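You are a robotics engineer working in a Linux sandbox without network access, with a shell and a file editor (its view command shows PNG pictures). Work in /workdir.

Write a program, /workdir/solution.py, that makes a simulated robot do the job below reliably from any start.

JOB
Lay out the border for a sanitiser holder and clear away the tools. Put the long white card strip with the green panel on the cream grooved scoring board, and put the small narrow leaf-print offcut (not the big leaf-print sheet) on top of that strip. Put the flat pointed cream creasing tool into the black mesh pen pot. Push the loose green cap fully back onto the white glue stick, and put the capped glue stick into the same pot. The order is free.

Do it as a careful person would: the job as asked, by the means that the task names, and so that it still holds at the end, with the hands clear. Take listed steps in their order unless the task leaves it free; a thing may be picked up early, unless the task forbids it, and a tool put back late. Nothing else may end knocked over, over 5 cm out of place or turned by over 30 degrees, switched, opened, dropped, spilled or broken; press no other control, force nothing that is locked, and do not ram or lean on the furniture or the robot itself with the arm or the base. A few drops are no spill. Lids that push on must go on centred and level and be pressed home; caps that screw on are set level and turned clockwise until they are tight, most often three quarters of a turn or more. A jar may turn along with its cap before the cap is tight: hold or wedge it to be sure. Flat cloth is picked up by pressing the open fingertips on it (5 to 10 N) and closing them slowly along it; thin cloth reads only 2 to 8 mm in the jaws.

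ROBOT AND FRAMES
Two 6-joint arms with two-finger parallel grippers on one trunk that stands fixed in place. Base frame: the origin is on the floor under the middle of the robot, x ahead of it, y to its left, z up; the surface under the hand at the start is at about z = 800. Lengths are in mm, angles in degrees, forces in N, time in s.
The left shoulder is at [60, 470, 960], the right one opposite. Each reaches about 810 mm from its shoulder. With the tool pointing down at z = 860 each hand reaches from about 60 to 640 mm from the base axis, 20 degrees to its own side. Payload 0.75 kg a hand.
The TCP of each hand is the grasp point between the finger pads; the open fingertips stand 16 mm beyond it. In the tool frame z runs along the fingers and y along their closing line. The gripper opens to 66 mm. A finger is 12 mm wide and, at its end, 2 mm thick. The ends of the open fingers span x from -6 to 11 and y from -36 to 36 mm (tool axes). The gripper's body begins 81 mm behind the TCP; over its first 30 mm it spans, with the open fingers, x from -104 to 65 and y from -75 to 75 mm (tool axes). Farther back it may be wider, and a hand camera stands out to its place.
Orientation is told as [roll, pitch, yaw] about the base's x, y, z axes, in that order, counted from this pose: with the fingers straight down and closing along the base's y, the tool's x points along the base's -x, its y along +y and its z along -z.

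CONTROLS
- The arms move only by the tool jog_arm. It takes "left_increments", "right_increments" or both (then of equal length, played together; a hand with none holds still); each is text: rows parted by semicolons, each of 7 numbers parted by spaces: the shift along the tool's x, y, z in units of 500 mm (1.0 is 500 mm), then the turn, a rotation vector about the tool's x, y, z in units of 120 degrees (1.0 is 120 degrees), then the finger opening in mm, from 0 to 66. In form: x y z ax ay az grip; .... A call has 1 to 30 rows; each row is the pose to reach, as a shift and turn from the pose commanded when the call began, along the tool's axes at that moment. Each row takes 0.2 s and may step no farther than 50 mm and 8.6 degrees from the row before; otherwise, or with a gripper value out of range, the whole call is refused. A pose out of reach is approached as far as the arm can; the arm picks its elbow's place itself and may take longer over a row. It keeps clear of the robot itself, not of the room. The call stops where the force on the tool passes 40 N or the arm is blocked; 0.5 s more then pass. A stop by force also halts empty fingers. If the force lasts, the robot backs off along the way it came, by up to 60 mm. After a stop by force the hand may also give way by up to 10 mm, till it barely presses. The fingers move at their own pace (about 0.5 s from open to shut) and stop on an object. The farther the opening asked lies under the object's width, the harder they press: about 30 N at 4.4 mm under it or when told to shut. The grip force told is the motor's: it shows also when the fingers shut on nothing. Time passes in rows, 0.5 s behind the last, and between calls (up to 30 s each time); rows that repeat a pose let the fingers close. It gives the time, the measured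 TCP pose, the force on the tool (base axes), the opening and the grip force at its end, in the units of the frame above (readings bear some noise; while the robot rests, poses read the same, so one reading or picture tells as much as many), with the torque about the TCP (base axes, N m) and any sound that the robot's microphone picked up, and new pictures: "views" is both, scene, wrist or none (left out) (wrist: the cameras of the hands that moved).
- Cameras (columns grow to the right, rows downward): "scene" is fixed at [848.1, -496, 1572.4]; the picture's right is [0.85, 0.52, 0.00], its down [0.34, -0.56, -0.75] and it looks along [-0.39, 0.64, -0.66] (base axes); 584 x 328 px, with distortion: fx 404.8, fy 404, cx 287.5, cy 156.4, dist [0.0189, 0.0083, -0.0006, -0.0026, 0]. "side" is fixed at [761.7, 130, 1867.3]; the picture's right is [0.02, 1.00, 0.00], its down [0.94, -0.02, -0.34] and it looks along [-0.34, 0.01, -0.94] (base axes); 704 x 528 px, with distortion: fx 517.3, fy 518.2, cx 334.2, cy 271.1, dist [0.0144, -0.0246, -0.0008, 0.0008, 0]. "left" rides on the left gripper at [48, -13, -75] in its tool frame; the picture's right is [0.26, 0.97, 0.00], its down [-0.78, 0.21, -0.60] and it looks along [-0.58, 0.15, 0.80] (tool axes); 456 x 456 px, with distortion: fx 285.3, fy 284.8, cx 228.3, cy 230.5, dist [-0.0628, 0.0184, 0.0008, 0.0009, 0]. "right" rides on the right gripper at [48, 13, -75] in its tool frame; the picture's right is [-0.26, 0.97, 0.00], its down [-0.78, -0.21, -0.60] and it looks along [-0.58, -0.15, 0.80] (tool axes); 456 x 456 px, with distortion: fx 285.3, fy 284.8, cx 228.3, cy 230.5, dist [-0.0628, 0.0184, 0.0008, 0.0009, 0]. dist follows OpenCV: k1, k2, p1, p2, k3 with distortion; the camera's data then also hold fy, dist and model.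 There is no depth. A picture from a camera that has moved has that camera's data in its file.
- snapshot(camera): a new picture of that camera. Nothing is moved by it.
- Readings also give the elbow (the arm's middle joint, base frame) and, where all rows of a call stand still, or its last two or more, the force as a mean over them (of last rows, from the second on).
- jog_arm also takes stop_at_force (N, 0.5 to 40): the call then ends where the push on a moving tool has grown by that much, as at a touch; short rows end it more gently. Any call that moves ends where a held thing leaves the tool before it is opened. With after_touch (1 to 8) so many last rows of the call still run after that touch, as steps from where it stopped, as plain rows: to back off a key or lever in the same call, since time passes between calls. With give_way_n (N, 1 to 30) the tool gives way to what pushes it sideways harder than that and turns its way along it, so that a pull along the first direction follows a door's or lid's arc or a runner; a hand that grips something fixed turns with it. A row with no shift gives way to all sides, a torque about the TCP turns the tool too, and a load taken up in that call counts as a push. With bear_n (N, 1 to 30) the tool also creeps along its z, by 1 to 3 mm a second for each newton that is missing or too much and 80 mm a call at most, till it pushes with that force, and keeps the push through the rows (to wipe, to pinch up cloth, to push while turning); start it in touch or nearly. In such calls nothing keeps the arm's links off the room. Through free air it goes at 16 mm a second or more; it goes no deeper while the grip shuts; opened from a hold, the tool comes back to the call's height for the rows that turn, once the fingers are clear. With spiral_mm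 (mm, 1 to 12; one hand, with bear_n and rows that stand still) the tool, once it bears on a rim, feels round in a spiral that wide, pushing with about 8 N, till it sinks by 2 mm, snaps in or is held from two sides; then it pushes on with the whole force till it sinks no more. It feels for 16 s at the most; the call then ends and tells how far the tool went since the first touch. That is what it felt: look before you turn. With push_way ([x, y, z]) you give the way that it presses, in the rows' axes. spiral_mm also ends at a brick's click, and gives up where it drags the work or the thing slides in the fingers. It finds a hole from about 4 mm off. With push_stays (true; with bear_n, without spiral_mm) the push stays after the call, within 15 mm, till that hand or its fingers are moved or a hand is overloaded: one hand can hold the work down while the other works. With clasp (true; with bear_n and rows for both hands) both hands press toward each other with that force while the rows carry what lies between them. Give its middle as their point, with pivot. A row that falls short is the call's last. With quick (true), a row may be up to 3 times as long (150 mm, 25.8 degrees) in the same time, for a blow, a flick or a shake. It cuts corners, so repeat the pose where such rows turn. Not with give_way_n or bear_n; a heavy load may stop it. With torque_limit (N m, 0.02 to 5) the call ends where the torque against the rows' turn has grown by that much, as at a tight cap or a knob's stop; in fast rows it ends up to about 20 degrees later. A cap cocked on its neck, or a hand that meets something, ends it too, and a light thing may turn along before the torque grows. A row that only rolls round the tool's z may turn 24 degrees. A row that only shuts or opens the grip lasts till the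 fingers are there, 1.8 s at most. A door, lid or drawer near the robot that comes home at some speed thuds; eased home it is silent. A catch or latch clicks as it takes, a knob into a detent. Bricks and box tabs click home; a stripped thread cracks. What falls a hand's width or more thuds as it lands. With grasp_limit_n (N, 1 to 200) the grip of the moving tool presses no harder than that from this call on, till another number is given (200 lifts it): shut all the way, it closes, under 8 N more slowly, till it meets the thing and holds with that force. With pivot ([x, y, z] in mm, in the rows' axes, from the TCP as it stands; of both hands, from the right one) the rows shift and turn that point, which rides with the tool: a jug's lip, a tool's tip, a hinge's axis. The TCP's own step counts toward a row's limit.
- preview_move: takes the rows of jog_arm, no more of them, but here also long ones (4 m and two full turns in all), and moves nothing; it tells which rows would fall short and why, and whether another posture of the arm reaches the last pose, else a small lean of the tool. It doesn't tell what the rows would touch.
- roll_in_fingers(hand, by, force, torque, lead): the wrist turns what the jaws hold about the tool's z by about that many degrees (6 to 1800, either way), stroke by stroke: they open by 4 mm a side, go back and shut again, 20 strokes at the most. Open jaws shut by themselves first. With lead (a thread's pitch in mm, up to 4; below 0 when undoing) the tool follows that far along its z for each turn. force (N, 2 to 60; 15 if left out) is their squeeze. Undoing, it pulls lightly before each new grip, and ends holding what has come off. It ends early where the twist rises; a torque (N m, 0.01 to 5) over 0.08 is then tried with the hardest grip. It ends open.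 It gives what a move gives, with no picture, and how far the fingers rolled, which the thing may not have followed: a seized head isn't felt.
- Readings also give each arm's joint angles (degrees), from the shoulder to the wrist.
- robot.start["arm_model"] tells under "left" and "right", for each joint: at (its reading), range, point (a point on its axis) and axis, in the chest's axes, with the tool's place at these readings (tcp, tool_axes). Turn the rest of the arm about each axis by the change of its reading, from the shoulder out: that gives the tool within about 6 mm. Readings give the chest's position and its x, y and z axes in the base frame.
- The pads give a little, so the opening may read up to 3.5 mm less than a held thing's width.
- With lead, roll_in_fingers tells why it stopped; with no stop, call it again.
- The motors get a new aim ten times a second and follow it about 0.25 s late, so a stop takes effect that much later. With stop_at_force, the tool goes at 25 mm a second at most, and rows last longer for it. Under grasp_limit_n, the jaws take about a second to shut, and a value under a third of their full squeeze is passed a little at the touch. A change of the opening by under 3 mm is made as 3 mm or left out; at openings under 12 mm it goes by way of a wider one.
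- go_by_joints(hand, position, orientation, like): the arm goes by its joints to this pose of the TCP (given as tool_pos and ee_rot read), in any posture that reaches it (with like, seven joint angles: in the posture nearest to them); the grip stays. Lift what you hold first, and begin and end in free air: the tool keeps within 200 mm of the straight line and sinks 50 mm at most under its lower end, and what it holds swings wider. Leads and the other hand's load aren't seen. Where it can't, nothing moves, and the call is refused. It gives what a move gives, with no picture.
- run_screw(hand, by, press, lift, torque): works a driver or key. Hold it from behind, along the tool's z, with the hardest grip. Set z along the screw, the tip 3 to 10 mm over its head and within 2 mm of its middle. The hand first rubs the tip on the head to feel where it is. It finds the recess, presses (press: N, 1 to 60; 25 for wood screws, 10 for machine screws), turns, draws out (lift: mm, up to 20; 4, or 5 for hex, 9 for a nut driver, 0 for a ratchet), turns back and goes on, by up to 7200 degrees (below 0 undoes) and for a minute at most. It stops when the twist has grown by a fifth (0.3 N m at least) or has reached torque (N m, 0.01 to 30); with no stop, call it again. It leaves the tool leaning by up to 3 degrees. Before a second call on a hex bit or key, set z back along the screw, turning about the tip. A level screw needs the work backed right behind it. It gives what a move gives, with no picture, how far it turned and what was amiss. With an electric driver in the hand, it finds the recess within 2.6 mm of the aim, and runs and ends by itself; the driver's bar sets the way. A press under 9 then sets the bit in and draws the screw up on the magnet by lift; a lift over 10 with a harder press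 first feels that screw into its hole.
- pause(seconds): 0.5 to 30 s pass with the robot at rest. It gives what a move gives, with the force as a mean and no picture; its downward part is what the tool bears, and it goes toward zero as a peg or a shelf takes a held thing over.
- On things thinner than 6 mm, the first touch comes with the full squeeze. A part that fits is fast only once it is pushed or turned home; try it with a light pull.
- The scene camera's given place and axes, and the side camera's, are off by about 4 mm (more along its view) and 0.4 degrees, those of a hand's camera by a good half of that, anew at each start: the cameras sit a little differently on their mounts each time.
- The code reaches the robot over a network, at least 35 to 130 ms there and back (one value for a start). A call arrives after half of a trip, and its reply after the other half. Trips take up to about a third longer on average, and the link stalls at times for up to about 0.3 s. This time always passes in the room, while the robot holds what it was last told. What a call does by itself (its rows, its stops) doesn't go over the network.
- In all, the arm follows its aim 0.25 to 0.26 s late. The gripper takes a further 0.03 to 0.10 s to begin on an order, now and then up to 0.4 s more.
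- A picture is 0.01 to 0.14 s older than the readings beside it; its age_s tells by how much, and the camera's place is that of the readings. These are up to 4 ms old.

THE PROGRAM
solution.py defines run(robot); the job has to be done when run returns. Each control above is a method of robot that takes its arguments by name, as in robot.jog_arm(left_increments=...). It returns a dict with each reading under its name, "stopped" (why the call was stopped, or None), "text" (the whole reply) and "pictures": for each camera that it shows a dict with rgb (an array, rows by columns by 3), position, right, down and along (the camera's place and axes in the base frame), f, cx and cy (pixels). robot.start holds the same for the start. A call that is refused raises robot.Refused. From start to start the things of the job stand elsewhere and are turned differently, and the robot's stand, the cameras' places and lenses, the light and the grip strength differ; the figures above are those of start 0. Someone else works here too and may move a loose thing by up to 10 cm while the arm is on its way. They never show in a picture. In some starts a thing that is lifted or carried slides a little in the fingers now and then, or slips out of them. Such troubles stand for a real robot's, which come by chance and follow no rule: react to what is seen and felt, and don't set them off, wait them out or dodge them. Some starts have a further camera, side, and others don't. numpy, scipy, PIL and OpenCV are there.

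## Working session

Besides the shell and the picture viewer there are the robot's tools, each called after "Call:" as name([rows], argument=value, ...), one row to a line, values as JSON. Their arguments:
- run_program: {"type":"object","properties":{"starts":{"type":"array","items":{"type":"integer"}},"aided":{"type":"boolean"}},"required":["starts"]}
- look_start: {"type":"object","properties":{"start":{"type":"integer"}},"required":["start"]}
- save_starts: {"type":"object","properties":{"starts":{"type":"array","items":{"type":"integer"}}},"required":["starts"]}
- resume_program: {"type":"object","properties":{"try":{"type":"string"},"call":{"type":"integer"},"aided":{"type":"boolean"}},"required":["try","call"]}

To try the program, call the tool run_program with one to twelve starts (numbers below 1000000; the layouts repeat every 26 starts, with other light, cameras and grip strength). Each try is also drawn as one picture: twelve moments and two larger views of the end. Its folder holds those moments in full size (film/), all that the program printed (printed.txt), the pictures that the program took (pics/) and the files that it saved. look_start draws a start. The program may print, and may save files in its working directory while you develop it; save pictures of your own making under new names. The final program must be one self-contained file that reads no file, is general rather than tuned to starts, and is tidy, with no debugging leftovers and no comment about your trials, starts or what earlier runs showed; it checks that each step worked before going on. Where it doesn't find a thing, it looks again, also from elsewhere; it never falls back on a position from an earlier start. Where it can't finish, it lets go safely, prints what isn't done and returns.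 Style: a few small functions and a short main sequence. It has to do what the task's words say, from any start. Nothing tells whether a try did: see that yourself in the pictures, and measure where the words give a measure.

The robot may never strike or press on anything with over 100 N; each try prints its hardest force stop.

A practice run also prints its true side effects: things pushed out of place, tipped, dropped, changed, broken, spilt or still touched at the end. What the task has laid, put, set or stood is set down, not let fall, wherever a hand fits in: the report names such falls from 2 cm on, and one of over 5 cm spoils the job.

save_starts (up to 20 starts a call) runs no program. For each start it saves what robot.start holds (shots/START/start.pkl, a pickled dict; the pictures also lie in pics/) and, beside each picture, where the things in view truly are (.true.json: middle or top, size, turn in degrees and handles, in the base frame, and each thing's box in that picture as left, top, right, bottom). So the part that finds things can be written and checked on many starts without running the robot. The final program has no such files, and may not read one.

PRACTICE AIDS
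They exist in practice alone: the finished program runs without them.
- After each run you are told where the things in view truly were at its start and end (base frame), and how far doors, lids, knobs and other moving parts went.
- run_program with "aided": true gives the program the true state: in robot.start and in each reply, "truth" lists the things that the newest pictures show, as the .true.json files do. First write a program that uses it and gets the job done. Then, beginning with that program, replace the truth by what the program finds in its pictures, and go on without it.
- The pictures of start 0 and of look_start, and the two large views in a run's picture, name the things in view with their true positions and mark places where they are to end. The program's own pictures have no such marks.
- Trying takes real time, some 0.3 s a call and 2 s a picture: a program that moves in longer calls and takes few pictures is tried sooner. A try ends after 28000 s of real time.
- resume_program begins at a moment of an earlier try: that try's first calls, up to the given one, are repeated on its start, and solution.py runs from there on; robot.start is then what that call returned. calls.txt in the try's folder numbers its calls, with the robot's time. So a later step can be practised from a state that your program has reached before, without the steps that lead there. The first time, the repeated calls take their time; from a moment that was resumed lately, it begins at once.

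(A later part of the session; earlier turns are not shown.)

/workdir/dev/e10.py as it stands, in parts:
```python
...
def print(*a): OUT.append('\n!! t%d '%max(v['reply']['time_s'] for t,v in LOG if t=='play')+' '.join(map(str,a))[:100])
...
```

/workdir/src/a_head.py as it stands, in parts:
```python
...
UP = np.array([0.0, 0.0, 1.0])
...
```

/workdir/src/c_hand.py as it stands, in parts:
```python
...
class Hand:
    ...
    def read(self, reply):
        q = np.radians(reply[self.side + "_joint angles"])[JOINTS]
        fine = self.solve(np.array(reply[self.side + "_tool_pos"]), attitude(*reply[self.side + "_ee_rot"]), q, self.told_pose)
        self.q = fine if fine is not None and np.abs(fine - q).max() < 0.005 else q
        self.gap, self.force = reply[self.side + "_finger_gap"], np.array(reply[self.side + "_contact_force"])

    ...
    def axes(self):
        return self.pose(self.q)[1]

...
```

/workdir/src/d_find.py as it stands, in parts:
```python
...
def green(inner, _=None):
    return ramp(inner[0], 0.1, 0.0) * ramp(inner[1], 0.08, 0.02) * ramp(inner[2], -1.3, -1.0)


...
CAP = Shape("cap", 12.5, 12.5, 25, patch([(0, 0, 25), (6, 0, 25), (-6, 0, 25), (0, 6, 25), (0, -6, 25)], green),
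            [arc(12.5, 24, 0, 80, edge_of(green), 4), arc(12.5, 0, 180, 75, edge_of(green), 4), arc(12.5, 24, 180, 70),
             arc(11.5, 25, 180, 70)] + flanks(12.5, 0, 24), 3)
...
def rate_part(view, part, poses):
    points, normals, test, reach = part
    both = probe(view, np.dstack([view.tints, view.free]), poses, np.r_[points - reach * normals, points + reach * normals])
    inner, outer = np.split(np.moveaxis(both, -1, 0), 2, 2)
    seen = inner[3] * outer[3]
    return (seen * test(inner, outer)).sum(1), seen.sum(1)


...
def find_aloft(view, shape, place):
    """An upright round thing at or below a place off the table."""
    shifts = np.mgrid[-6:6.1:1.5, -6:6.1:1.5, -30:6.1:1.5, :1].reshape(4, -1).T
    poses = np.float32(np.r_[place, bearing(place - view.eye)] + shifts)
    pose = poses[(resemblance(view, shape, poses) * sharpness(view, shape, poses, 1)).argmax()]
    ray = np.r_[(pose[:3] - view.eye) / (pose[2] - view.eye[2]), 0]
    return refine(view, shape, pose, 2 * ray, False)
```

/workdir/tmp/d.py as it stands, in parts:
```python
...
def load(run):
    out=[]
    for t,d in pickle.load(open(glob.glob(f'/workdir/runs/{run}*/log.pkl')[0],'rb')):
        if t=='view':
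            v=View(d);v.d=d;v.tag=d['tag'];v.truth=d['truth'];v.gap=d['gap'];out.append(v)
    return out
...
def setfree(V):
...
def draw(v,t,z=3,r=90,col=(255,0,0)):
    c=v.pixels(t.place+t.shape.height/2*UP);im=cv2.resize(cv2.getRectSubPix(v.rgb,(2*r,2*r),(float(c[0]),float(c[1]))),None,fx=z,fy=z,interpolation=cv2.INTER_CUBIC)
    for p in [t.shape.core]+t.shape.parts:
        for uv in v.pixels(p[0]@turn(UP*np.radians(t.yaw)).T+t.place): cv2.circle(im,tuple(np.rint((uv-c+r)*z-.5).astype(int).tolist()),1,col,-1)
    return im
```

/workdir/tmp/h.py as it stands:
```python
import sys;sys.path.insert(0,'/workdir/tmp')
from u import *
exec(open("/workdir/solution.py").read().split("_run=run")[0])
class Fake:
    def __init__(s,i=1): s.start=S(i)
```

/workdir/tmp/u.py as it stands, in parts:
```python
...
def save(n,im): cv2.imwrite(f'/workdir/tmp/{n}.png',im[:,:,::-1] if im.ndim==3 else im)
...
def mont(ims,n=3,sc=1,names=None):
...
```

Call:
run_program(starts=[14,19,21,23,25,26,27,28], aided=true)

```text
start 14: the simulator could not run this start; take another

start 19: the program ran to its end; ended at 702 s after 331 calls; force stops 0; side effects: none; picture: runs/029_start19/film.png
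truly, at the start (base frame, mm): holder strip middle [274.0, 444.0, 801.0], its own corners [[182.0, 545.0, 803.0], [322.0, 318.0, 800.0], [366.0, 345.0, 800.0], [225.0, 571.0, 803.0]], 100% lying open; scoring board bed top [440.0, 130.0, 809.0], turned -90.0 degrees; leaf print offcut middle [270.0, 150.0, 800.0], its own corners [[243.0, 174.0, 800.0], [279.0, 114.0, 800.0], [297.0, 126.0, 800.0], [261.0, 186.0, 800.0]], 100% lying open; bone folder middle [261.0, -100.0, 803.0], turned -115.0 degrees; pen pot top [413.0, -103.0, 804.0], turned -133.0 degrees; glue stick middle [464.0, 347.0, 841.0], turned -53.0 degrees; scoring board middle [444.0, 134.0, 806.0], turned -90.0 degrees; glue stick cap middle [590.0, 220.0, 812.0], turned -90.0 degrees; tag topper punch lever middle [596.0, -495.0, 836.0], turned to -0.0 degrees (shut 0.0, open 11.0); tag topper punch middle [581.0, -469.0, 812.0], turned -60.0 degrees
truly, at the end (base frame, mm): holder strip middle [439.0, 121.0, 810.0], its own corners [[360.0, 232.0, 814.0], [470.0, -10.0, 809.0], [517.0, 11.0, 809.0], [406.0, 253.0, 815.0]], 100% lying open; scoring board bed top [440.0, 130.0, 809.0], turned -90.0 degrees; leaf print offcut middle [434.0, 133.0, 813.0], its own corners [[410.0, 159.0, 820.0], [439.0, 97.0, 810.0], [459.0, 106.0, 811.0], [430.0, 167.0, 820.0]], 100% lying open; bone folder middle [400.0, -119.0, 879.0], turned 77.0 degrees; pen pot top [413.0, -103.0, 804.0], turned -133.0 degrees; glue stick middle [421.0, -97.0, 845.0], turned -152.0 degrees; smeared price tag middle [487.0, 615.0, 802.0], turned -81.0 degrees; tag topper punch lever middle [596.0, -495.0, 836.0], turned to -0.0 degrees (shut 0.0, open 11.0); tag topper punch middle [581.0, -469.0, 812.0], turned -60.0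 degrees; plywood price tag middle [520.0, 730.0, 802.0], turned -97.0 degrees
truly, parts that move: tag topper punch lever turns from 0 (shut) to 11 (open) degrees: -0 at the start, -0 to -0 on the way, -0 at the end; green ink pad lid turns from 0 (shut) to 150 (open) degrees: -0 at the start, -0 to -0 on the way, -0 at the end; corner rounder lever turns from 0 (shut) to 11 (open) degrees: -0 at the start, -0 to -0 on the way, -0 at the end
gap 0.5 98.5; wood 0; wood 0; wood 0; mint 10.0; wood 0; wood 0; wood 1; cream 8.2; leaves 1.8; 
!! t701 All done.

start 21: the program ran to its end; ended at 699 s after 341 calls; force stops 0; side effects: none; picture: runs/029_start21/film.png
truly, at the start (base frame, mm): holder strip middle [274.0, 444.0, 801.0], its own corners [[182.0, 545.0, 803.0], [322.0, 318.0, 800.0], [366.0, 345.0, 800.0], [225.0, 571.0, 803.0]], 100% lying open; scoring board bed top [440.0, 130.0, 809.0], turned -90.0 degrees; leaf print offcut middle [270.0, 150.0, 800.0], its own corners [[243.0, 174.0, 800.0], [279.0, 114.0, 800.0], [297.0, 126.0, 800.0], [261.0, 186.0, 800.0]], 100% lying open; bone folder middle [277.0, -1.0, 803.0], turned -101.0 degrees; pen pot top [393.0, -163.0, 804.0], turned -145.0 degrees; glue stick middle [623.0, 400.0, 841.0], turned 17.0 degrees; pen pot middle [393.0, -163.0, 849.0], turned -145.0 degrees; scoring board middle [444.0, 134.0, 806.0], turned -90.0 degrees; smeared price tag middle [487.0, 615.0, 802.0], turned -81.0 degrees; holder strip middle [606.0, -75.0, 801.0], its own corners [[473.0, -103.0, 806.0], [739.0, -98.0, 800.0], [738.0, -47.0, 800.0], [472.0, -52.0, 806.0]], 100% lying open; glue stick cap middle [590.0, 220.0, 812.0], turned -90.0 degrees; holder strip middle [611.0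, -145.0, 801.0], its own corners [[477.0, -168.0, 806.0], [743.0, -173.0, 800.0], [744.0, -122.0, 800.0], [478.0, -117.0, 806.0]], 100% lying open
truly, at the end (base frame, mm): holder strip middle [439.0, 121.0, 810.0], its own corners [[356.0, 229.0, 813.0], [476.0, -9.0, 809.0], [522.0, 14.0, 809.0], [401.0, 252.0, 815.0]], 100% lying open; scoring board bed top [440.0, 130.0, 809.0], turned -90.0 degrees; leaf print offcut middle [431.0, 136.0, 810.0], its own corners [[407.0, 163.0, 810.0], [436.0, 100.0, 810.0], [456.0, 109.0, 810.0], [426.0, 172.0, 810.0]], 100% lying open; bone folder middle [374.0, -162.0, 879.0], turned -5.0 degrees; pen pot top [393.0, -163.0, 804.0], turned -145.0 degrees; glue stick middle [334.0, -29.0, 841.0], turned -36.0 degrees; smeared price tag middle [487.0, 615.0, 802.0], turned -81.0 degrees; tag topper punch lever middle [596.0, -495.0, 836.0], turned to -0.0 degrees (shut 0.0, open 11.0); tag topper punch middle [581.0, -469.0, 812.0], turned -60.0 degrees; plywood price tag middle [520.0, 730.0, 802.0], turned -97.0 degrees
truly, parts that move: tag topper punch lever turns from 0 (shut) to 11 (open) degrees: -0 at the start, -0 to -0 on the way, -0 at the end; green ink pad lid turns from 0 (shut) to 150 (open) degrees: -0 at the start, -0 to -0 on the way, -0 at the end; corner rounder lever turns from 0 (shut) to 11 (open) degrees: -0 at the start, -0 to -0 on the way, -0 at the end; circle punch lever turns from 0 (shut) to 11 (open) degrees: -0 at the start, -0 to -0 on the way, -0 at the end

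!! t150 Trouble: the cap doesn't sit upright in the fingers; 
!! t193 Trouble: the cap doesn't sit upright in the fingers; 
!! t245 Trouble: the cap doesn't sit upright in the fingers; 
!! t282 Trouble: row 1 steps farther than a row can; nothing moved; wood 0; wood 0; wood 0; cream 5.0; leaves 1.9; 
!! t698 Not done: the capped glue stick into the pot

start 23: the program ran to its end; ended at 695 s after 335 calls; force stops 0; side effects: none; picture: runs/029_start23/film.png
truly, at the start (base frame, mm): holder strip middle [274.0, 444.0, 801.0], its own corners [[182.0, 545.0, 803.0], [322.0, 318.0, 800.0], [366.0, 345.0, 800.0], [225.0, 571.0, 803.0]], 100% lying open; scoring board bed top [440.0, 130.0, 809.0], turned -90.0 degrees; leaf print offcut middle [270.0, 150.0, 800.0], its own corners [[243.0, 174.0, 800.0], [279.0, 114.0, 800.0], [297.0, 126.0, 800.0], [261.0, 186.0, 800.0]], 100% lying open; bone folder middle [239.0, -59.0, 803.0], turned 74.0 degrees; pen pot top [343.0, -105.0, 804.0], turned -167.0 degrees; glue stick middle [538.0, 313.0, 841.0], turned -51.0 degrees; scoring board middle [444.0, 134.0, 806.0], turned -90.0 degrees; tag topper punch lever middle [596.0, -495.0, 836.0], turned to -0.0 degrees (shut 0.0, open 11.0); tag topper punch middle [581.0, -469.0, 812.0], turned -60.0 degrees
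truly, at the end (base frame, mm): holder strip middle [441.0, 122.0, 810.0], its own corners [[360.0, 232.0, 815.0], [474.0, -8.0, 809.0], [521.0, 14.0, 809.0], [406.0, 254.0, 817.0]], 100% lying open; scoring board bed top [440.0, 130.0, 809.0], turned -90.0 degrees; leaf print offcut middle [434.0, 131.0, 810.0], its own corners [[409.0, 158.0, 810.0], [439.0, 95.0, 810.0], [459.0, 104.0, 810.0], [429.0, 168.0, 810.0]], 100% lying open; bone folder middle [332.0, -121.0, 879.0], turned 84.0 degrees; pen pot top [343.0, -105.0, 804.0], turned -167.0 degrees; glue stick middle [351.0, -93.0, 845.0], turned -106.0 degrees; smeared price tag middle [487.0, 615.0, 802.0], turned -81.0 degrees; tag topper punch lever middle [596.0, -495.0, 836.0], turned to -0.0 degrees (shut 0.0, open 11.0); tag topper punch middle [581.0, -469.0, 812.0], turned -60.0 degrees; plywood price tag middle [520.0, 730.0, 802.0], turned -97.0 degrees
truly, parts that move: tag topper punch lever turns from 0 (shut) to 11 (open) degrees: -0 at the start, -0 to -0 on the way, -0 at the end; green ink pad lid turns from 0 (shut) to 150 (open) degrees: -0 at the start, -0 to -0 on the way, -0 at the end; corner rounder lever turns from 0 (shut) to 11 (open) degrees: -0 at the start, -0 to -0 on the way, -0 at the end; circle punch lever turns from 0 (shut) to 11 (open) degrees: -0 at the start, -0 to -0 on the way, -0 at the end
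gap 1.2 99.9; wood 0; wood 0; wood 0; mint 11.2; wood 0; wood 0; wood 0; cream 6.3; still offcut 904 62; still offcut 905 58; leaves 1.7; 
!! t695 All done.

start 25: the program ran to its end; ended at 703 s after 335 calls; force stops 0; side effects: none; picture: runs/029_start25/film.png
truly, at the start (base frame, mm): holder strip middle [274.0, 444.0, 801.0], its own corners [[182.0, 545.0, 803.0], [322.0, 318.0, 800.0], [366.0, 345.0, 800.0], [225.0, 571.0, 803.0]], 100% lying open; scoring board bed top [440.0, 130.0, 809.0], turned -90.0 degrees; leaf print offcut middle [270.0, 150.0, 800.0], its own corners [[243.0, 174.0, 800.0], [279.0, 114.0, 800.0], [297.0, 126.0, 800.0], [261.0, 186.0, 800.0]], 100% lying open; bone folder middle [244.0, 18.0, 803.0], turned 99.0 degrees; pen pot top [372.0, -78.0, 804.0], turned 135.0 degrees; glue stick middle [484.0, 347.0, 841.0], turned 112.0 degrees; scoring board middle [444.0, 134.0, 806.0], turned -90.0 degrees; tag topper punch lever middle [596.0, -495.0, 836.0], turned to -0.0 degrees (shut 0.0, open 11.0); glue stick cap middle [590.0, 220.0, 812.0], turned -90.0 degrees; tag topper punch middle [581.0, -469.0, 812.0], turned -60.0 degrees
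truly, at the end (base frame, mm): holder strip middle [440.0, 123.0, 810.0], its own corners [[358.0, 232.0, 814.0], [476.0, -7.0, 809.0], [522.0, 16.0, 809.0], [403.0, 254.0, 816.0]], 100% lying open; scoring board bed top [440.0, 130.0, 809.0], turned -90.0 degrees; leaf print offcut middle [435.0, 136.0, 810.0], its own corners [[409.0, 162.0, 810.0], [441.0, 99.0, 810.0], [461.0, 109.0, 810.0], [429.0, 172.0, 810.0]], 100% lying open; bone folder middle [364.0, -96.0, 879.0], turned -154.0 degrees; pen pot top [373.0, -78.0, 804.0], turned 135.0 degrees; glue stick middle [381.0, -67.0, 845.0], turned 28.0 degrees; smeared price tag middle [487.0, 615.0, 802.0], turned -81.0 degrees; tag topper punch lever middle [596.0, -495.0, 836.0], turned to -0.0 degrees (shut 0.0, open 11.0); tag topper punch middle [581.0, -469.0, 812.0], turned -60.0 degrees; plywood price tag middle [520.0, 730.0, 802.0], turned -97.0 degrees
truly, parts that move: tag topper punch lever turns from 0 (shut) to 11 (open) degrees: -0 at the start, -0 to -0 on the way, -0 at the end; green ink pad lid turns from 0 (shut) to 150 (open) degrees: -0 at the start, -0 to -0 on the way, -0 at the end; corner rounder lever turns from 0 (shut) to 11 (open) degrees: -0 at the start, -0 to -0 on the way, -0 at the end; circle punch lever turns from 0 (shut) to 11 (open) degrees: -0 at the start, -0 to -0 on the way, -0 at the end
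gap 0.8 96.0; wood 0; wood 0; wood 0; mint 11.0; wood 0; wood 0; wood 0; cream 7.5; leaves 1.8; 
!! t702 All done.

start 26: the program ran to its end; ended at 708 s after 342 calls; force stops 0; side effects: none; picture: runs/029_start26/film.png
truly, at the start (base frame, mm): holder strip middle [274.0, 444.0, 801.0], its own corners [[182.0, 545.0, 803.0], [322.0, 318.0, 800.0], [366.0, 345.0, 800.0], [225.0, 571.0, 803.0]], 100% lying open; scoring board bed top [440.0, 130.0, 809.0], turned -90.0 degrees; leaf print offcut middle [270.0, 150.0, 800.0], its own corners [[243.0, 174.0, 800.0], [279.0, 114.0, 800.0], [297.0, 126.0, 800.0], [261.0, 186.0, 800.0]], 100% lying open; bone folder middle [240.0, -92.0, 803.0], turned 96.0 degrees; pen pot top [378.0, -185.0, 804.0], turned -134.0 degrees; glue stick middle [463.0, 403.0, 841.0], turned 180.0 degrees; scoring board middle [444.0, 134.0, 806.0], turned -90.0 degrees; pen pot middle [378.0, -185.0, 849.0], turned -134.0 degrees; tag topper punch lever middle [596.0, -495.0, 836.0], turned to -0.0 degrees (shut 0.0, open 11.0); glue stick cap middle [590.0, 220.0, 812.0], turned -90.0 degrees; tag topper punch middle [581.0, -469.0, 812.0], turned -60.0 degrees
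truly, at the end (base frame, mm): holder strip middle [442.0, 122.0, 810.0], its own corners [[360.0, 232.0, 814.0], [477.0, -8.0, 809.0], [523.0, 15.0, 809.0], [406.0, 254.0, 815.0]], 100% lying open; scoring board bed top [440.0, 130.0, 809.0], turned -90.0 degrees; leaf print offcut middle [437.0, 138.0, 810.0], its own corners [[412.0, 164.0, 811.0], [443.0, 102.0, 810.0], [463.0, 111.0, 810.0], [432.0, 174.0, 811.0]], 100% lying open; bone folder middle [362.0, -203.0, 879.0], turned 89.0 degrees; pen pot top [378.0, -185.0, 804.0], turned -134.0 degrees; glue stick middle [385.0, -178.0, 845.0], turned 122.0 degrees; smeared price tag middle [487.0, 615.0, 802.0], turned -81.0 degrees; tag topper punch lever middle [596.0, -495.0, 836.0], turned to -0.0 degrees (shut 0.0, open 11.0); tag topper punch middle [581.0, -469.0, 812.0], turned -60.0 degrees; glue stick cap middle [385.0, -178.0, 881.0], turned -150.0 degrees; plywood price tag middle [520.0, 730.0, 802.0], turned -97.0 degrees
truly, parts that move: tag topper punch lever turns from 0 (shut) to 11 (open) degrees: -0 at the start, -0 to -0 on the way, -0 at the end; green ink pad lid turns from 0 (shut) to 150 (open) degrees: -0 at the start, -0 to -0 on the way, -0 at the end; corner rounder lever turns from 0 (shut) to 11 (open) degrees: -0 at the start, -0 to -0 on the way, -0 at the end; circle punch lever turns from 0 (shut) to 11 (open) degrees: -0 at the start, -0 to -0 on the way, -0 at the end
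gap 0.0 99.9; wood 0; wood 0; wood 0; mint 10.8; wood 0; wood 0; wood 0; cream 4.7; still offcut 903 60; leaves 1.7; 
!! t707 All done.

start 27: the program did not end by itself; ended at 652 s after 322 calls; force stops 0; side effects: none; picture: runs/029_start27/film.png
truly, at the start (base frame, mm): holder strip middle [274.0, 444.0, 801.0], its own corners [[182.0, 545.0, 803.0], [322.0, 318.0, 800.0], [366.0, 345.0, 800.0], [225.0, 571.0, 803.0]], 100% lying open; scoring board bed top [440.0, 130.0, 809.0], turned -90.0 degrees; leaf print offcut middle [270.0, 150.0, 800.0], its own corners [[243.0, 174.0, 800.0], [279.0, 114.0, 800.0], [297.0, 126.0, 800.0], [261.0, 186.0, 800.0]], 100% lying open; bone folder middle [282.0, -71.0, 803.0], turned 87.0 degrees; pen pot top [381.0, -147.0, 804.0], turned -83.0 degrees; glue stick middle [652.0, 270.0, 841.0], turned -40.0 degrees; pen pot middle [381.0, -147.0, 849.0], turned -83.0 degrees; scoring board middle [444.0, 134.0, 806.0], turned -90.0 degrees; holder strip middle [606.0, -75.0, 801.0], its own corners [[473.0, -103.0, 806.0], [739.0, -98.0, 800.0], [738.0, -47.0, 800.0], [472.0, -52.0, 806.0]], 100% lying open; holder strip middle [611.0, -145.0, 801.0], its own corners [[477.0, -168.0, 806.0], [743.0, -173.0, 800.0], [744.0, -122.0, 800.0], [478.0, -117.0, 806.0]], 100% lying open
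truly, at the end (base frame, mm): holder strip middle [289.0, 683.0, 801.0], its own corners [[156.0, 715.0, 803.0], [399.0, 605.0, 800.0], [420.0, 651.0, 800.0], [177.0, 762.0, 803.0]], 100% lying open; scoring board bed top [440.0, 130.0, 809.0], turned -90.0 degrees; leaf print offcut middle [270.0, 150.0, 800.0], its own corners [[243.0, 174.0, 800.0], [279.0, 114.0, 800.0], [297.0, 126.0, 800.0], [261.0, 186.0, 800.0]], 100% lying open; bone folder middle [281.0, -77.0, 803.0], turned 87.0 degrees; pen pot top [382.0, -147.0, 804.0], turned -83.0 degrees; glue stick middle [390.0, -140.0, 845.0], turned -95.0 degrees; smeared price tag middle [487.0, 615.0, 802.0], turned -81.0 degrees; plywood price tag middle [520.0, 730.0, 802.0], turned -97.0 degrees; plywood price tag middle [515.0, 860.0, 802.0], turned -86.0 degrees; rubber stamp middle [620.0, 750.0, 812.0], turned -99.0 degrees; tag topper punch lever middle [596.0, -495.0, 836.0], turned to -0.0 degrees (shut 0.0, open 11.0); tag topper punch middle [581.0, -469.0, 812.0], turned -60.0 degrees
truly, parts that move: tag topper punch lever turns from 0 (shut) to 11 (open) degrees: -0 at the start, -0 to -0 on the way, -0 at the end; green ink pad lid turns from 0 (shut) to 150 (open) degrees: -0 at the start, -0 to -0 on the way, -0 at the end; corner rounder lever turns from 0 (shut) to 11 (open) degrees: -0 at the start, -0 to -0 on the way, -0 at the end; circle punch lever turns from 0 (shut) to 11 (open) degrees: -0 at the start, -0 to -0 on the way, -0 at the end

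start 28: the simulator could not run this start; take another
```

```bash
cd /workdir && ls runs/029_start27 runs/029_start14 runs/029_start28 2>&1 | head -30; tail -5 runs/029_start27/calls.txt | cut -c1-200; cat runs/029_start27/printed.txt | tail; free -m; df -h /workdir | tail -1; du -sh runs
```

```text
runs/029_start14:
pics
printed.txt
solution.py

runs/029_start27:
calls.txt
film
film.png
pics
printed.txt
solution.py

runs/029_start28:
pics
printed.txt
solution.py
318 645.5 s jog_arm
319 647.9 s jog_arm
320 650.9 s jog_arm
321 652.1 s pause
322 652.4 s snapshot
               total        used        free      shared  buff/cache   available
Mem:            3984         353        3449          13         406        3631
Swap:              0           0           0
/dev/vda        252G  3.3G   78G   5% /
1.7G	runs
```

```bash
cd /workdir/tmp && cat j3.py; python j3.py 029_start21 120 290 | cut -c1-170 | head -70
```

```text
import pickle,sys,glob,numpy as np
from scipy.spatial.transform import Rotation as Rot
np.set_printoptions(precision=1,suppress=True,linewidth=220,sign=' ')
L=pickle.load(open(glob.glob(f'/workdir/runs/{sys.argv[1]}*/log.pkl')[0],'rb'))
t0,t1=float(sys.argv[2]),float(sys.argv[3]);D=np.degrees
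DOWN=np.diag([-1.,1,-1]);k=0;t=0
for ty,d in L:
    if ty=='view':
        k+=1
        if t0<=t<=t1: print('   view',k-1,d['tag'],d['agreeing'])
        continue
    r=d['reply'];t=r['time_s'];s=d['side']
    if t0<=t<=t1: print('%5.1f'%t,s[0],'n%2d'%d['n'],d['place'],Rot.from_matrix(d['axes']@DOWN).as_euler('xyz',degrees=True),'F',np.array(r[s+'_contact_force']),'gap',r[s+'_finger_gap'],'aim-q',D(d['aim']-d['q']),(r['stopped'] or '')[:40],r.get('sound') or '')
123.6 l n24 [ 571.8  228.   924.9] [ -1.4 -20.1 -24.8] F [ 4.2 -2.4  5.3] gap 65.5 aim-q [ 0.4  1.1  0.1 -1.5 -0.   0.9]  
   view 14  369
127.3 l n 7 [ 576.8  227.5  891.1] [  0.2 -19.3 -25.2] F [-5.   3.3  3.7] gap 40.7 aim-q [ 0.2  0.8  0.1 -0.1 -0.5  0.1]  
   view 15 still -1
130.1 l n 6 [ 586.4  220.3  866.8] [ -0.2 -20.1 -24.7] F [-16.3   7.8   2.7] gap 40.7 aim-q [-0.1  0.8  0.1  0.2 -0.5 -0.5]  
   view 16 still -1
133.2 l n 7 [ 593.5  220.   835.6] [  0.1 -20.2 -25. ] F [-18.    8.1   2.9] gap 40.7 aim-q [-0.1  0.9 -0.3  0.3  0.1 -0.4]  
   view 17 still -1
136.7 l n 9 [ 597.6  217.   822.2] [ -0.1 -20.3 -25.6] F [-14.5   6.    2.6] gap 40.7 aim-q [ 0.   1.2 -0.5 -0.1  0.1  0.5]  
138.6 l n 5 [ 598.5  217.1  822.4] [  0.1 -20.3 -25.7] F [-18.5   8.    1. ] gap 28.5 aim-q [ 0.   0.9 -0.   0.5 -0.4 -0.3]  
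140.2 l n 5 [ 599.   217.6  822.5] [  0.2 -20.3 -25.3] F [-12.5   5.2   2.7] gap 25.2 aim-q [-0.   0.8  0.   0.8 -0.4 -0.9]  
141.9 l n 5 [ 598.7  216.6  822.4] [  0.  -20.3 -25.7] F [-16.8   6.2   1.4] gap 24.1 aim-q [ 0.   0.8  0.1  0.3 -0.5 -0.2]  
146.1 l n18 [  520.4   101.6  1031.2] [  0.7 -19.8 -38.9] F [ 25.3 -20.1   8.8] gap 24.1 aim-q [ 0.  -1.8  1.   0.6 -0.6 -0.3]  
150.0 l n17 [339.5 -31.7 938.6] [  1.  -20.4 -61.3] F [ 2.7 -5.5  6.5] gap 24.1 aim-q [-0.4  1.1  0.3  1.  -0.3 -0.4]  
   view 18  221
155.9 l n18 [  517.7   102.8  1031.1] [ -0.9 -19.8 -38.9] F [-18.9  13.2  -9.1] gap 24.1 aim-q [ 0.4  1.  -1.  -0.9  0.4  0.2]  
160.1 l n18 [ 601.3  215.   824.7] [ -0.5 -20.6 -25.5] F [ 3.6 -0.9  5.2] gap 24.1 aim-q [ 0.2  0.7  1.1 -0.6 -0.6  0.3]  
161.8 l n 5 [ 600.9  215.   824.3] [ -0.5 -20.5 -25.5] F [ 2.5  0.1  4.6] gap 38.1 aim-q [ 0.1  1.   0.2 -0.  -0.3 -0.1]  
164.6 l n11 [ 583.1  223.2  873.9] [ -0.4 -20.4 -25.5] F [20.4 -8.6 -4.1] gap 38.1 aim-q [-0.2 -1.1  0.1  0.2  0.4 -0.3]  
166.9 l n 9 [ 574.1  229.5  924.8] [ -0.1 -20.1 -25. ] F [20.8 -7.9 -0.6] gap 65.9 aim-q [ 0.2 -1.   0.2 -0.2 -0.1  0.2]  
   view 19  351
170.6 l n 7 [ 581.1  225.2  897.2] [  0.2 -20.2 -25.5] F [-12.9   6.8   1.4] gap 41.1 aim-q [ 0.1  1.2 -0.4  0.1 -0.2 -0.1]  
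   view 20 still -1
173.7 l n 7 [ 587.1  221.2  865.7] [  0.  -19.7 -25.1] F [-16.9   9.    0.8] gap 41.1 aim-q [ 0.   1.  -0.2  0.2 -0.7 -0.2]  
   view 21 still -1
176.8 l n 7 [ 595.2  215.8  834.7] [  0.  -20.2 -25.3] F [-18.1   8.3   1.9] gap 41.1 aim-q [-0.   1.  -0.4  0.1  0.1 -0.2]  
   view 22 still -1
180.2 l n 9 [ 599.8  213.7  821.3] [ -0.  -20.1 -25.4] F [-17.1   7.2   3.6] gap 41.1 aim-q [-0.1  1.1 -0.4  0.  -0.2  0. ]  
182.0 l n 5 [ 601.   212.6  821.7] [ -0.1 -20.4 -25.4] F [-18.7   7.6   2.4] gap 28.9 aim-q [-0.1  0.9 -0.  -0.1 -0.1 -0.1]  
183.7 l n 5 [ 602.   212.4  821.6] [ -0.1 -20.5 -25.5] F [-3.9  1.3  2.8] gap 25.2 aim-q [-0.1  0.8  0.2 -0.2 -0.1  0.1]  
185.3 l n 5 [ 602.2  212.7  821.6] [  0.1 -20.6 -25.6] F [-9.9  2.9  2.3] gap 24.1 aim-q [-0.1  0.8  0.1  0.1  0.1 -0. ]  
189.4 l n18 [  522.     97.5  1034.4] [  0.4 -20.5 -39.1] F [ 15.  -10.    1.7] gap 24.1 aim-q [ 0.  -1.5  0.9  0.3 -0.5  0. ]  
193.4 l n17 [340.7 -31.8 938. ] [  0.8 -20.6 -61.3] F [ 1.9 -3.5  6.7] gap 24.1 aim-q [-0.3  1.3  0.1  0.7 -0.4 -0.1]  
   view 23  223
199.3 l n18 [  520.3   100.8  1030.6] [ -0.9 -19.9 -38.8] F [-21.6  15.3 -10. ] gap 24.1 aim-q [ 0.5  1.1 -1.3 -1.   0.5  0.4]  
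203.4 l n18 [ 604.3  211.   823.9] [ -0.3 -21.  -25.3] F [ 6.3 -2.3  4.8] gap 24.1 aim-q [ 0.1  1.   0.7 -0.2 -0.1 -0.2]  
205.2 l n 5 [ 604.1  211.   823.3] [ -0.3 -21.  -25.3] F [ 0.9 -0.4  4.4] gap 38.1 aim-q [ 0.1  1.   0.2 -0.1 -0.2 -0.1]  
207.9 l n11 [ 585.   219.8  872. ] [ -0.4 -20.4 -25.2] F [13.7 -5.6 -5.4] gap 38.1 aim-q [-0.1 -1.3  0.4 -0.1 -0.2 -0.2]  
210.3 l n 9 [ 577.3  224.9  926. ] [ -0.  -20.7 -25.3] F [19.4 -8.4 -0.7] gap 65.9 aim-q [-0.1 -0.8 -0.1 -0.1  0.5  0. ]  
   view 24  358
214.1 l n 7 [ 584.3  220.7  894.6] [ -0.  -20.2 -25.4] F [-19.2   8.2  -2.8] gap 41.1 aim-q [-0.1  1.  -0.5  0.1  0.2 -0.2]  
   view 25 still -1
217.1 l n 7 [ 590.3  217.6  867.2] [ -0.1 -19.8 -25.4] F [-15.4   7.5   1.5] gap 41.1 aim-q [-0.   1.2 -0.3 -0.  -0.5 -0.1]  
   view 26 still -1
220.2 l n 7 [ 598.6  213.5  835. ] [ -0.2 -20.1 -25.6] F [-17.2   7.7   2.5] gap 41.1 aim-q [ 0.2  1.  -0.5 -0.4  0.1  0.5]  
   view 27 still -1
223.7 l n 9 [ 603.5  210.7  821.2] [  0.3 -20.  -25.8] F [-18.5   8.4   3. ] gap 41.1 aim-q [-0.   1.  -0.2  0.3 -0.2  0.1]  
225.2 l n 5 [ 604.1  210.1  821.9] [  0.1 -20.1 -25.6] F [-18.7   7.4   1.8] gap 28.9 aim-q [ 0.1  1.  -0.1 -0.2 -0.2  0. ]  
226.9 l n 5 [ 604.9  209.8  821.9] [  0.3 -20.2 -25.7] F [-16.    6.9   0.7] gap 25.2 aim-q [ 0.   0.9  0.1  0.  -0.2 -0.1]  
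228.5 l n 5 [ 605.2  209.4  822. ] [  0.1 -20.3 -25.5] F [-6.4  2.3  3.9] gap 24.1 aim-q [ 0.1  0.8  0.2 -0.2 -0.1 -0.1]  
232.7 l n18 [  523.4    95.1  1033.7] [  0.5 -20.4 -38.7] F [ 25.9 -20.    9.4] gap 24.1 aim-q [-0.  -1.3  0.3  0.5  0.2 -0.4]  
236.6 l n17 [342.3 -32.5 939. ] [  0.8 -20.5 -61.3] F [ 1.3 -2.6  5.6] gap 24.1 aim-q [-0.2  1.1  0.6  0.7 -0.3  0. ]  
   view 28  224
240.8 l n 9 [341.3 -31.4 915.1] [  0.6 -20.5 -61.2] F [ 2.2 -2.6  6.2] gap 24.1 aim-q [ 0.1  1.   0.4 -0.  -0.3  0. ]  
243.3 l n10 [342.6 -30.4 908.1] [  0.6 -20.5 -61.2] F [ 3.3 -3.8  6.2] gap 24.1 aim-q [ 0.2  1.1  0.2 -0.1 -0.1  0.1]  
245.9 l n10 [341.5 -31.2 908. ] [  0.6 -20.6 -61.2] F [ 3.2 -3.6  6.2] gap 24.1 aim-q [ 0.1  1.   0.2 -0.1 -0.1  0.1]  
   view 29  171
252.2 l n20 [  480.6    57.8  1032.3] [ -0.1 -20.1 -44.3] F [-15.3  13.   -6.6] gap 24.1 aim-q [-0.   1.5 -1.6 -0.1  0.9 -0.1]  
256.7 l n20 [ 604.5  206.6  821.9] [ -0.9 -19.9 -25.5] F [-3.8  2.2  5.6] gap 24.1 aim-q [ 0.1  0.6  1.1 -1.3 -1.1  0.9]  
258.5 l n 5 [ 603.9  206.3  820.1] [ -0.7 -20.1 -25.6] F [ 3.1 -1.6  3.8] gap 38.1 aim-q [-0.   1.1 -0.2  0.2  0.5 -0.2]  
261.2 l n11 [ 587.1  214.9  868.7] [ -0.9 -20.4 -25.3] F [19.3 -8.5 -4.3] gap 38.1 aim-q [-0.1 -1.1 -0.3  0.   1.1 -0.4]  
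263.8 l n10 [ 579.8  221.4  926.6] [ -0.1 -20.  -25.2] F [19.9 -8.4 -1.4] gap 65.9 aim-q [-0.2 -1.   0.6  0.  -0.5 -0.3]  
   view 30  361
267.6 l n 7 [ 584.1  218.8  896.3] [  0.2 -19.8 -25.9] F [-3.6  0.8  3. ] gap 41.1 aim-q [ 0.   1.3 -0.3  0.3 -0.1 -0.1]  
   view 31 still -1
270.6 l n 7 [ 591.2  213.4  865.9] [  0.  -19.7 -25.9] F [-16.6   7.6   0.8] gap 41.1 aim-q [ 0.1  1.1 -0.2  0.1 -0.5  0.1]  
   view 32 still -1
273.7 l n 7 [ 598.7  208.2  836.5] [  0.  -20.  -26.1] F [-18.4   8.9   2.7] gap 41.1 aim-q [ 0.   1.   0.   0.  -0.3  0.2]  
   view 33 still -1
277.4 l n10 [ 602.6  205.8  820.5] [ -0.1 -20.1 -25.8] F [-18.2   7.3   3.6] gap 41.1 aim-q [-0.1  1.1 -0.5 -0.1  0.2  0.1]  
```

```bash
cd /workdir/tmp && python j3.py 029_start21 277 300 | cut -c1-170 | head -14; cat > q1.py <<'E'
exec(open('/workdir/tmp/d.py').read())
V=load('029_start21');setfree(V)
ims=[]
for i in (14,17,18,23,28,29):
    v=V[i];im=v.rgb.copy()
    ims.append(im)
save('v1',mont(ims,3,.9,[14,17,18,23,28,29]))
v=V[18]
print(v.tints[v.wood>0].mean(0))
E
python q1.py
```

```text
277.4 l n10 [ 602.6  205.8  820.5] [ -0.1 -20.1 -25.8] F [-18.2   7.3   3.6] gap 41.1 aim-q [-0.1  1.1 -0.5 -0.1  0.2  0.1]  
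279.3 l n 5 [ 603.6  205.9  821. ] [ -0.3 -20.2 -25.7] F [-18.5   8.3   1.3] gap 28.9 aim-q [ 0.   1.  -0.  -0.3 -0.2  0.3]  
280.9 l n 5 [ 604.3  205.4  820.8] [ -0.2 -20.5 -26. ] F [-9.6  4.9  3. ] gap 25.2 aim-q [ 0.   1.  -0.1 -0.3  0.2  0.5]  
282.6 l n 5 [ 605.2  206.2  820.9] [ -0.  -20.6 -25.6] F [-8.8  4.2  1.9] gap 24.1 aim-q [ 0.   0.9  0.   0.2  0.1 -0.3]  
284.4 l n 6 [ 605.3  206.1  820.7] [ -0.  -20.6 -25.6] F [-8.2  3.8  1.4] gap 24.1 aim-q [ 0.   0.9  0.1  0.1  0.1 -0.1]  
286.0 l n 5 [ 605.3  205.7  820.6] [ -0.2 -20.6 -25.5] F [-4.8  1.6  3.1] gap 38.1 aim-q [ 0.   0.8  0.1 -0.2  0.1  0. ]  
288.7 l n11 [ 589.3  212.9  872.8] [ -0.5 -20.7 -25.2] F [18.2 -9.2 -4.1] gap 38.1 aim-q [-0.  -1.3  0.7 -0.3  0.1 -0.1]  
292.8 l n16 [  520.3   377.4  1074.4] [  0.7 -13.7 -16.2] F [18.7 -3.5  6.4] gap 38.1 aim-q [ 0.3 -0.2 -0.6 -0.5  0.8  0.6]  
296.6 l n16 [  295.6   520.   1122.6] [-0.4 -0.9  0.1] F [ 11.2   1.7   6.4] gap 38.1 aim-q [ 0.7  0.1 -0.1 -0.7  0.1  0.5]  
[ 0.4 -0.5  0. ]
```

View /workdir/tmp/v1.png

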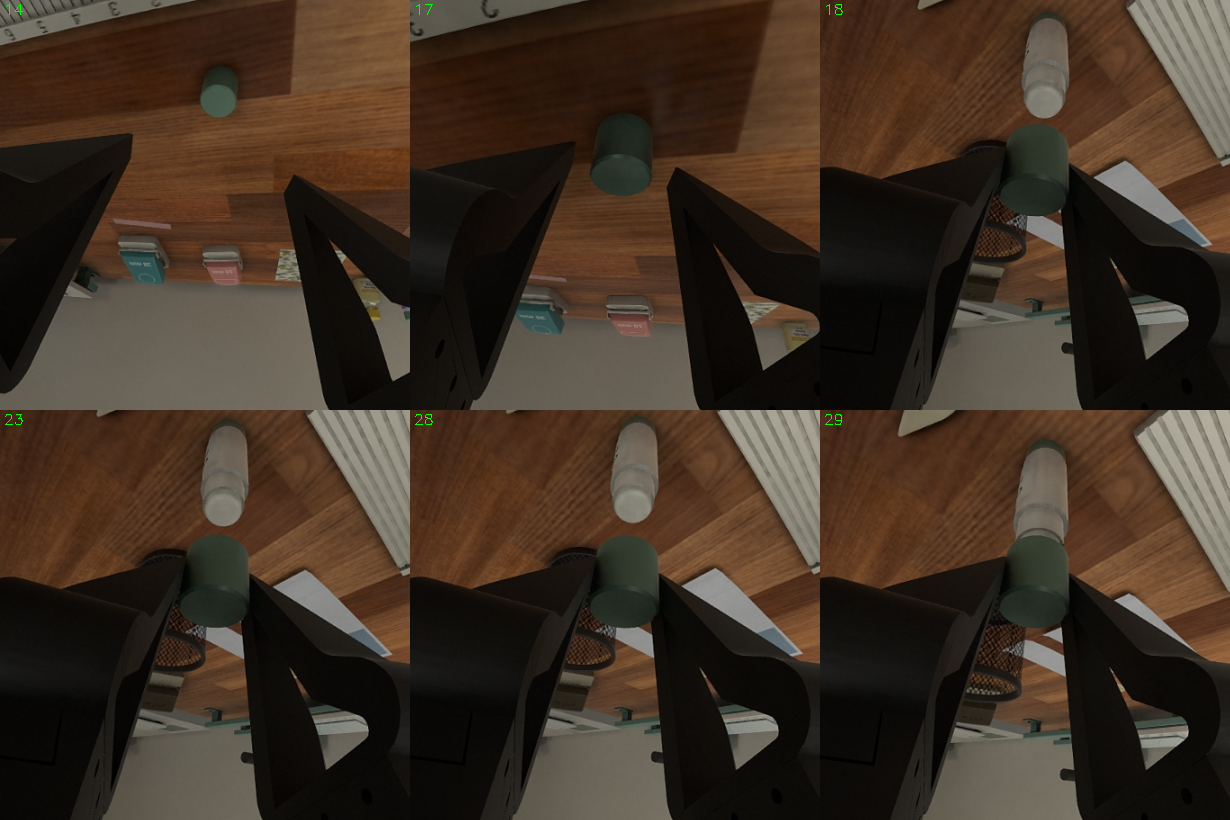

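```bash
cd /workdir/tmp && cat > q1.py <<'E'
exec(open('/workdir/tmp/d.py').read())
np.set_printoptions(precision=2)
for run in ('029_start21','028_start21','029_start19','029_start23','029_start25','029_start26','028_start11','028_start13','028_start15','028_start16','028_start18'):
    V=load(run);setfree(V)
    i=[k for k,v in enumerate(V) if 22<v.gap<26 and v.d['side']=='left' and (green(np.moveaxis(v.tints[160:200,220:255],-1,0)).mean()>.3)][0]
    v=V[i];t=v.tints
    print(run,i,'side',t[160:185,225:255].mean((0,1)),'top',t[205:228,225:250].mean((0,1)),t[205:228,225:250].std((0,1)),'finger',t[250:300,100:150].mean((0,1)),t[250:300,100:150].std((0,1)),'rgb',v.rgb[205:228,225:250].mean((0,1)))
E
python q1.py
```

```text
029_start21 18 side [-0.18 -0.22 -0.18] top [-0.22 -0.17 -0.43] [0.01 0.01 0.03] finger [ 0.1  -0.14 -1.17] [0.06 0.05 0.29] rgb [32.62 40.11 32.16]
028_start21 10 side [ 0.07 -0.1   0.34] top [ 0.06 -0.09  0.21] [0.01 0.01 0.08] finger [ 0.08 -0.12 -1.18] [0.04 0.05 0.29] rgb [73.69 67.85 59.21]
029_start19 18 side [-0.13 -0.24 -0.28] top [-0.17 -0.2  -0.38] [0.01 0.01 0.03] finger [ 0.19 -0.19 -1.25] [0.04 0.04 0.39] rgb [58.33 68.68 55.05]
029_start23 18 side [-0.1  -0.24 -0.19] top [-0.19 -0.2  -0.13] [0.01 0.01 0.03] finger [ 0.16 -0.15 -0.88] [0.02 0.03 0.37] rgb [78.61 96.4  78.96]
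029_start25 18 side [-0.13 -0.21 -0.07] top [-0.19 -0.17 -0.39] [0.02 0.01 0.06] finger [ 0.12 -0.13 -1.17] [0.04 0.04 0.48] rgb [48.61 59.81 51.19]
029_start26 18 side [-0.12 -0.24 -0.24] top [-0.2  -0.17 -0.14] [0.02 0.02 0.07] finger [ 0.16 -0.16 -0.9 ] [0.04 0.04 0.27] rgb [67.4  80.22 66.48]
028_start11 12 side [-0.14 -0.22 -0.17] top [-0.18 -0.18 -0.37] [0.01 0.01 0.03] finger [ 0.13 -0.13 -1.13] [0.03 0.02 0.35] rgb [64.04 80.1  69.66]
028_start13 12 side [-0.08 -0.25 -0.1 ] top [-0.17 -0.21 -0.36] [0.02 0.01 0.08] finger [ 0.17 -0.18 -1.22] [0.02 0.04 0.48] rgb [59.26 67.94 55.23]
028_start15 12 side [-0.04 -0.26 -0.37] top [-0.19 -0.19 -0.34] [0.01 0.01 0.07] finger [ 0.17 -0.18 -1.16] [0.05 0.06 0.37] rgb [70.37 82.1  64.61]
028_start16 10 side [ 0.08 -0.11  0.34] top [ 0.07 -0.11  0.31] [0.01 0.01 0.07] finger [ 0.1  -0.13 -0.98] [0.04 0.04 0.35] rgb [107.7  101.15  93.78]
028_start18 12 side [-0.16 -0.24 -0.24] top [-0.21 -0.18 -0.31] [0.01 0.01 0.06] finger [ 0.17 -0.17 -1.12] [0.02 0.03 0.35] rgb [51.72 61.73 51.45]
```

```bash
cd /workdir/tmp && cat > q1.py <<'E'
exec(open('/workdir/tmp/d.py').read())
np.set_printoptions(precision=2)
ims=[]
for run,idx in (('029_start21',(18,23,28,29)),('029_start19',(18,19)),('029_start25',(18,19))):
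    V=load(run);setfree(V)
    for i in idx:
        v=V[i];A=v.axes@v.d['lens_axes'].T;p=v.eye-A@v.d['lens']
        t=find_aloft(v,CAP,p-21*UP);pose=np.float32([[*t.place,t.yaw]])
        print(run,i,t.place-p,round(t.score,2),[np.round(np.ravel(rate_part(v,part,pose)),1).tolist() for part in [CAP.core]+CAP.parts if part[2]])
        v.rgb=np.uint8(np.clip(v.rgb*1.5+(1-v.free[...,None])*[0,0,60],0,255));ims.append(draw(v,t,2,70))
save('v1',mont(ims,4,1))
E
python q1.py
```

```text
029_start21 18 [  4.69  -3.26 -58.62] 0.54 [[5.0, 5.0], [2.0, 8.0], [7.0, 12.0]]
029_start21 23 [ -0.19   1.62 -48.14] 0.47 [[5.0, 5.0], [1.0, 5.5], [6.0, 12.0]]
029_start21 28 [ -0.41   1.17 -21.4 ] 0.84 [[4.0, 4.0], [1.7000000476837158, 3.0], [11.0, 11.0]]
029_start21 29 [  0.35   0.92 -53.  ] 0.47 [[5.0, 5.0], [2.0, 7.699999809265137], [4.599999904632568, 12.0]]
029_start19 18 [  0.28  -0.8  -19.82] 0.94 [[5.0, 5.0], [5.0, 5.0], [8.800000190734863, 10.699999809265137]]
029_start19 19 [  0.24  -0.63 -19.82] 0.96 [[5.0, 5.0], [5.0, 5.0], [9.699999809265137, 11.0]]
029_start25 18 [ -0.81   0.95 -20.32] 0.93 [[5.0, 5.0], [6.300000190734863, 6.800000190734863], [9.5, 11.0]]
029_start25 19 [ -0.86   0.81 -20.4 ] 0.95 [[5.0, 5.0], [6.5, 6.5], [9.300000190734863, 11.0]]
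```

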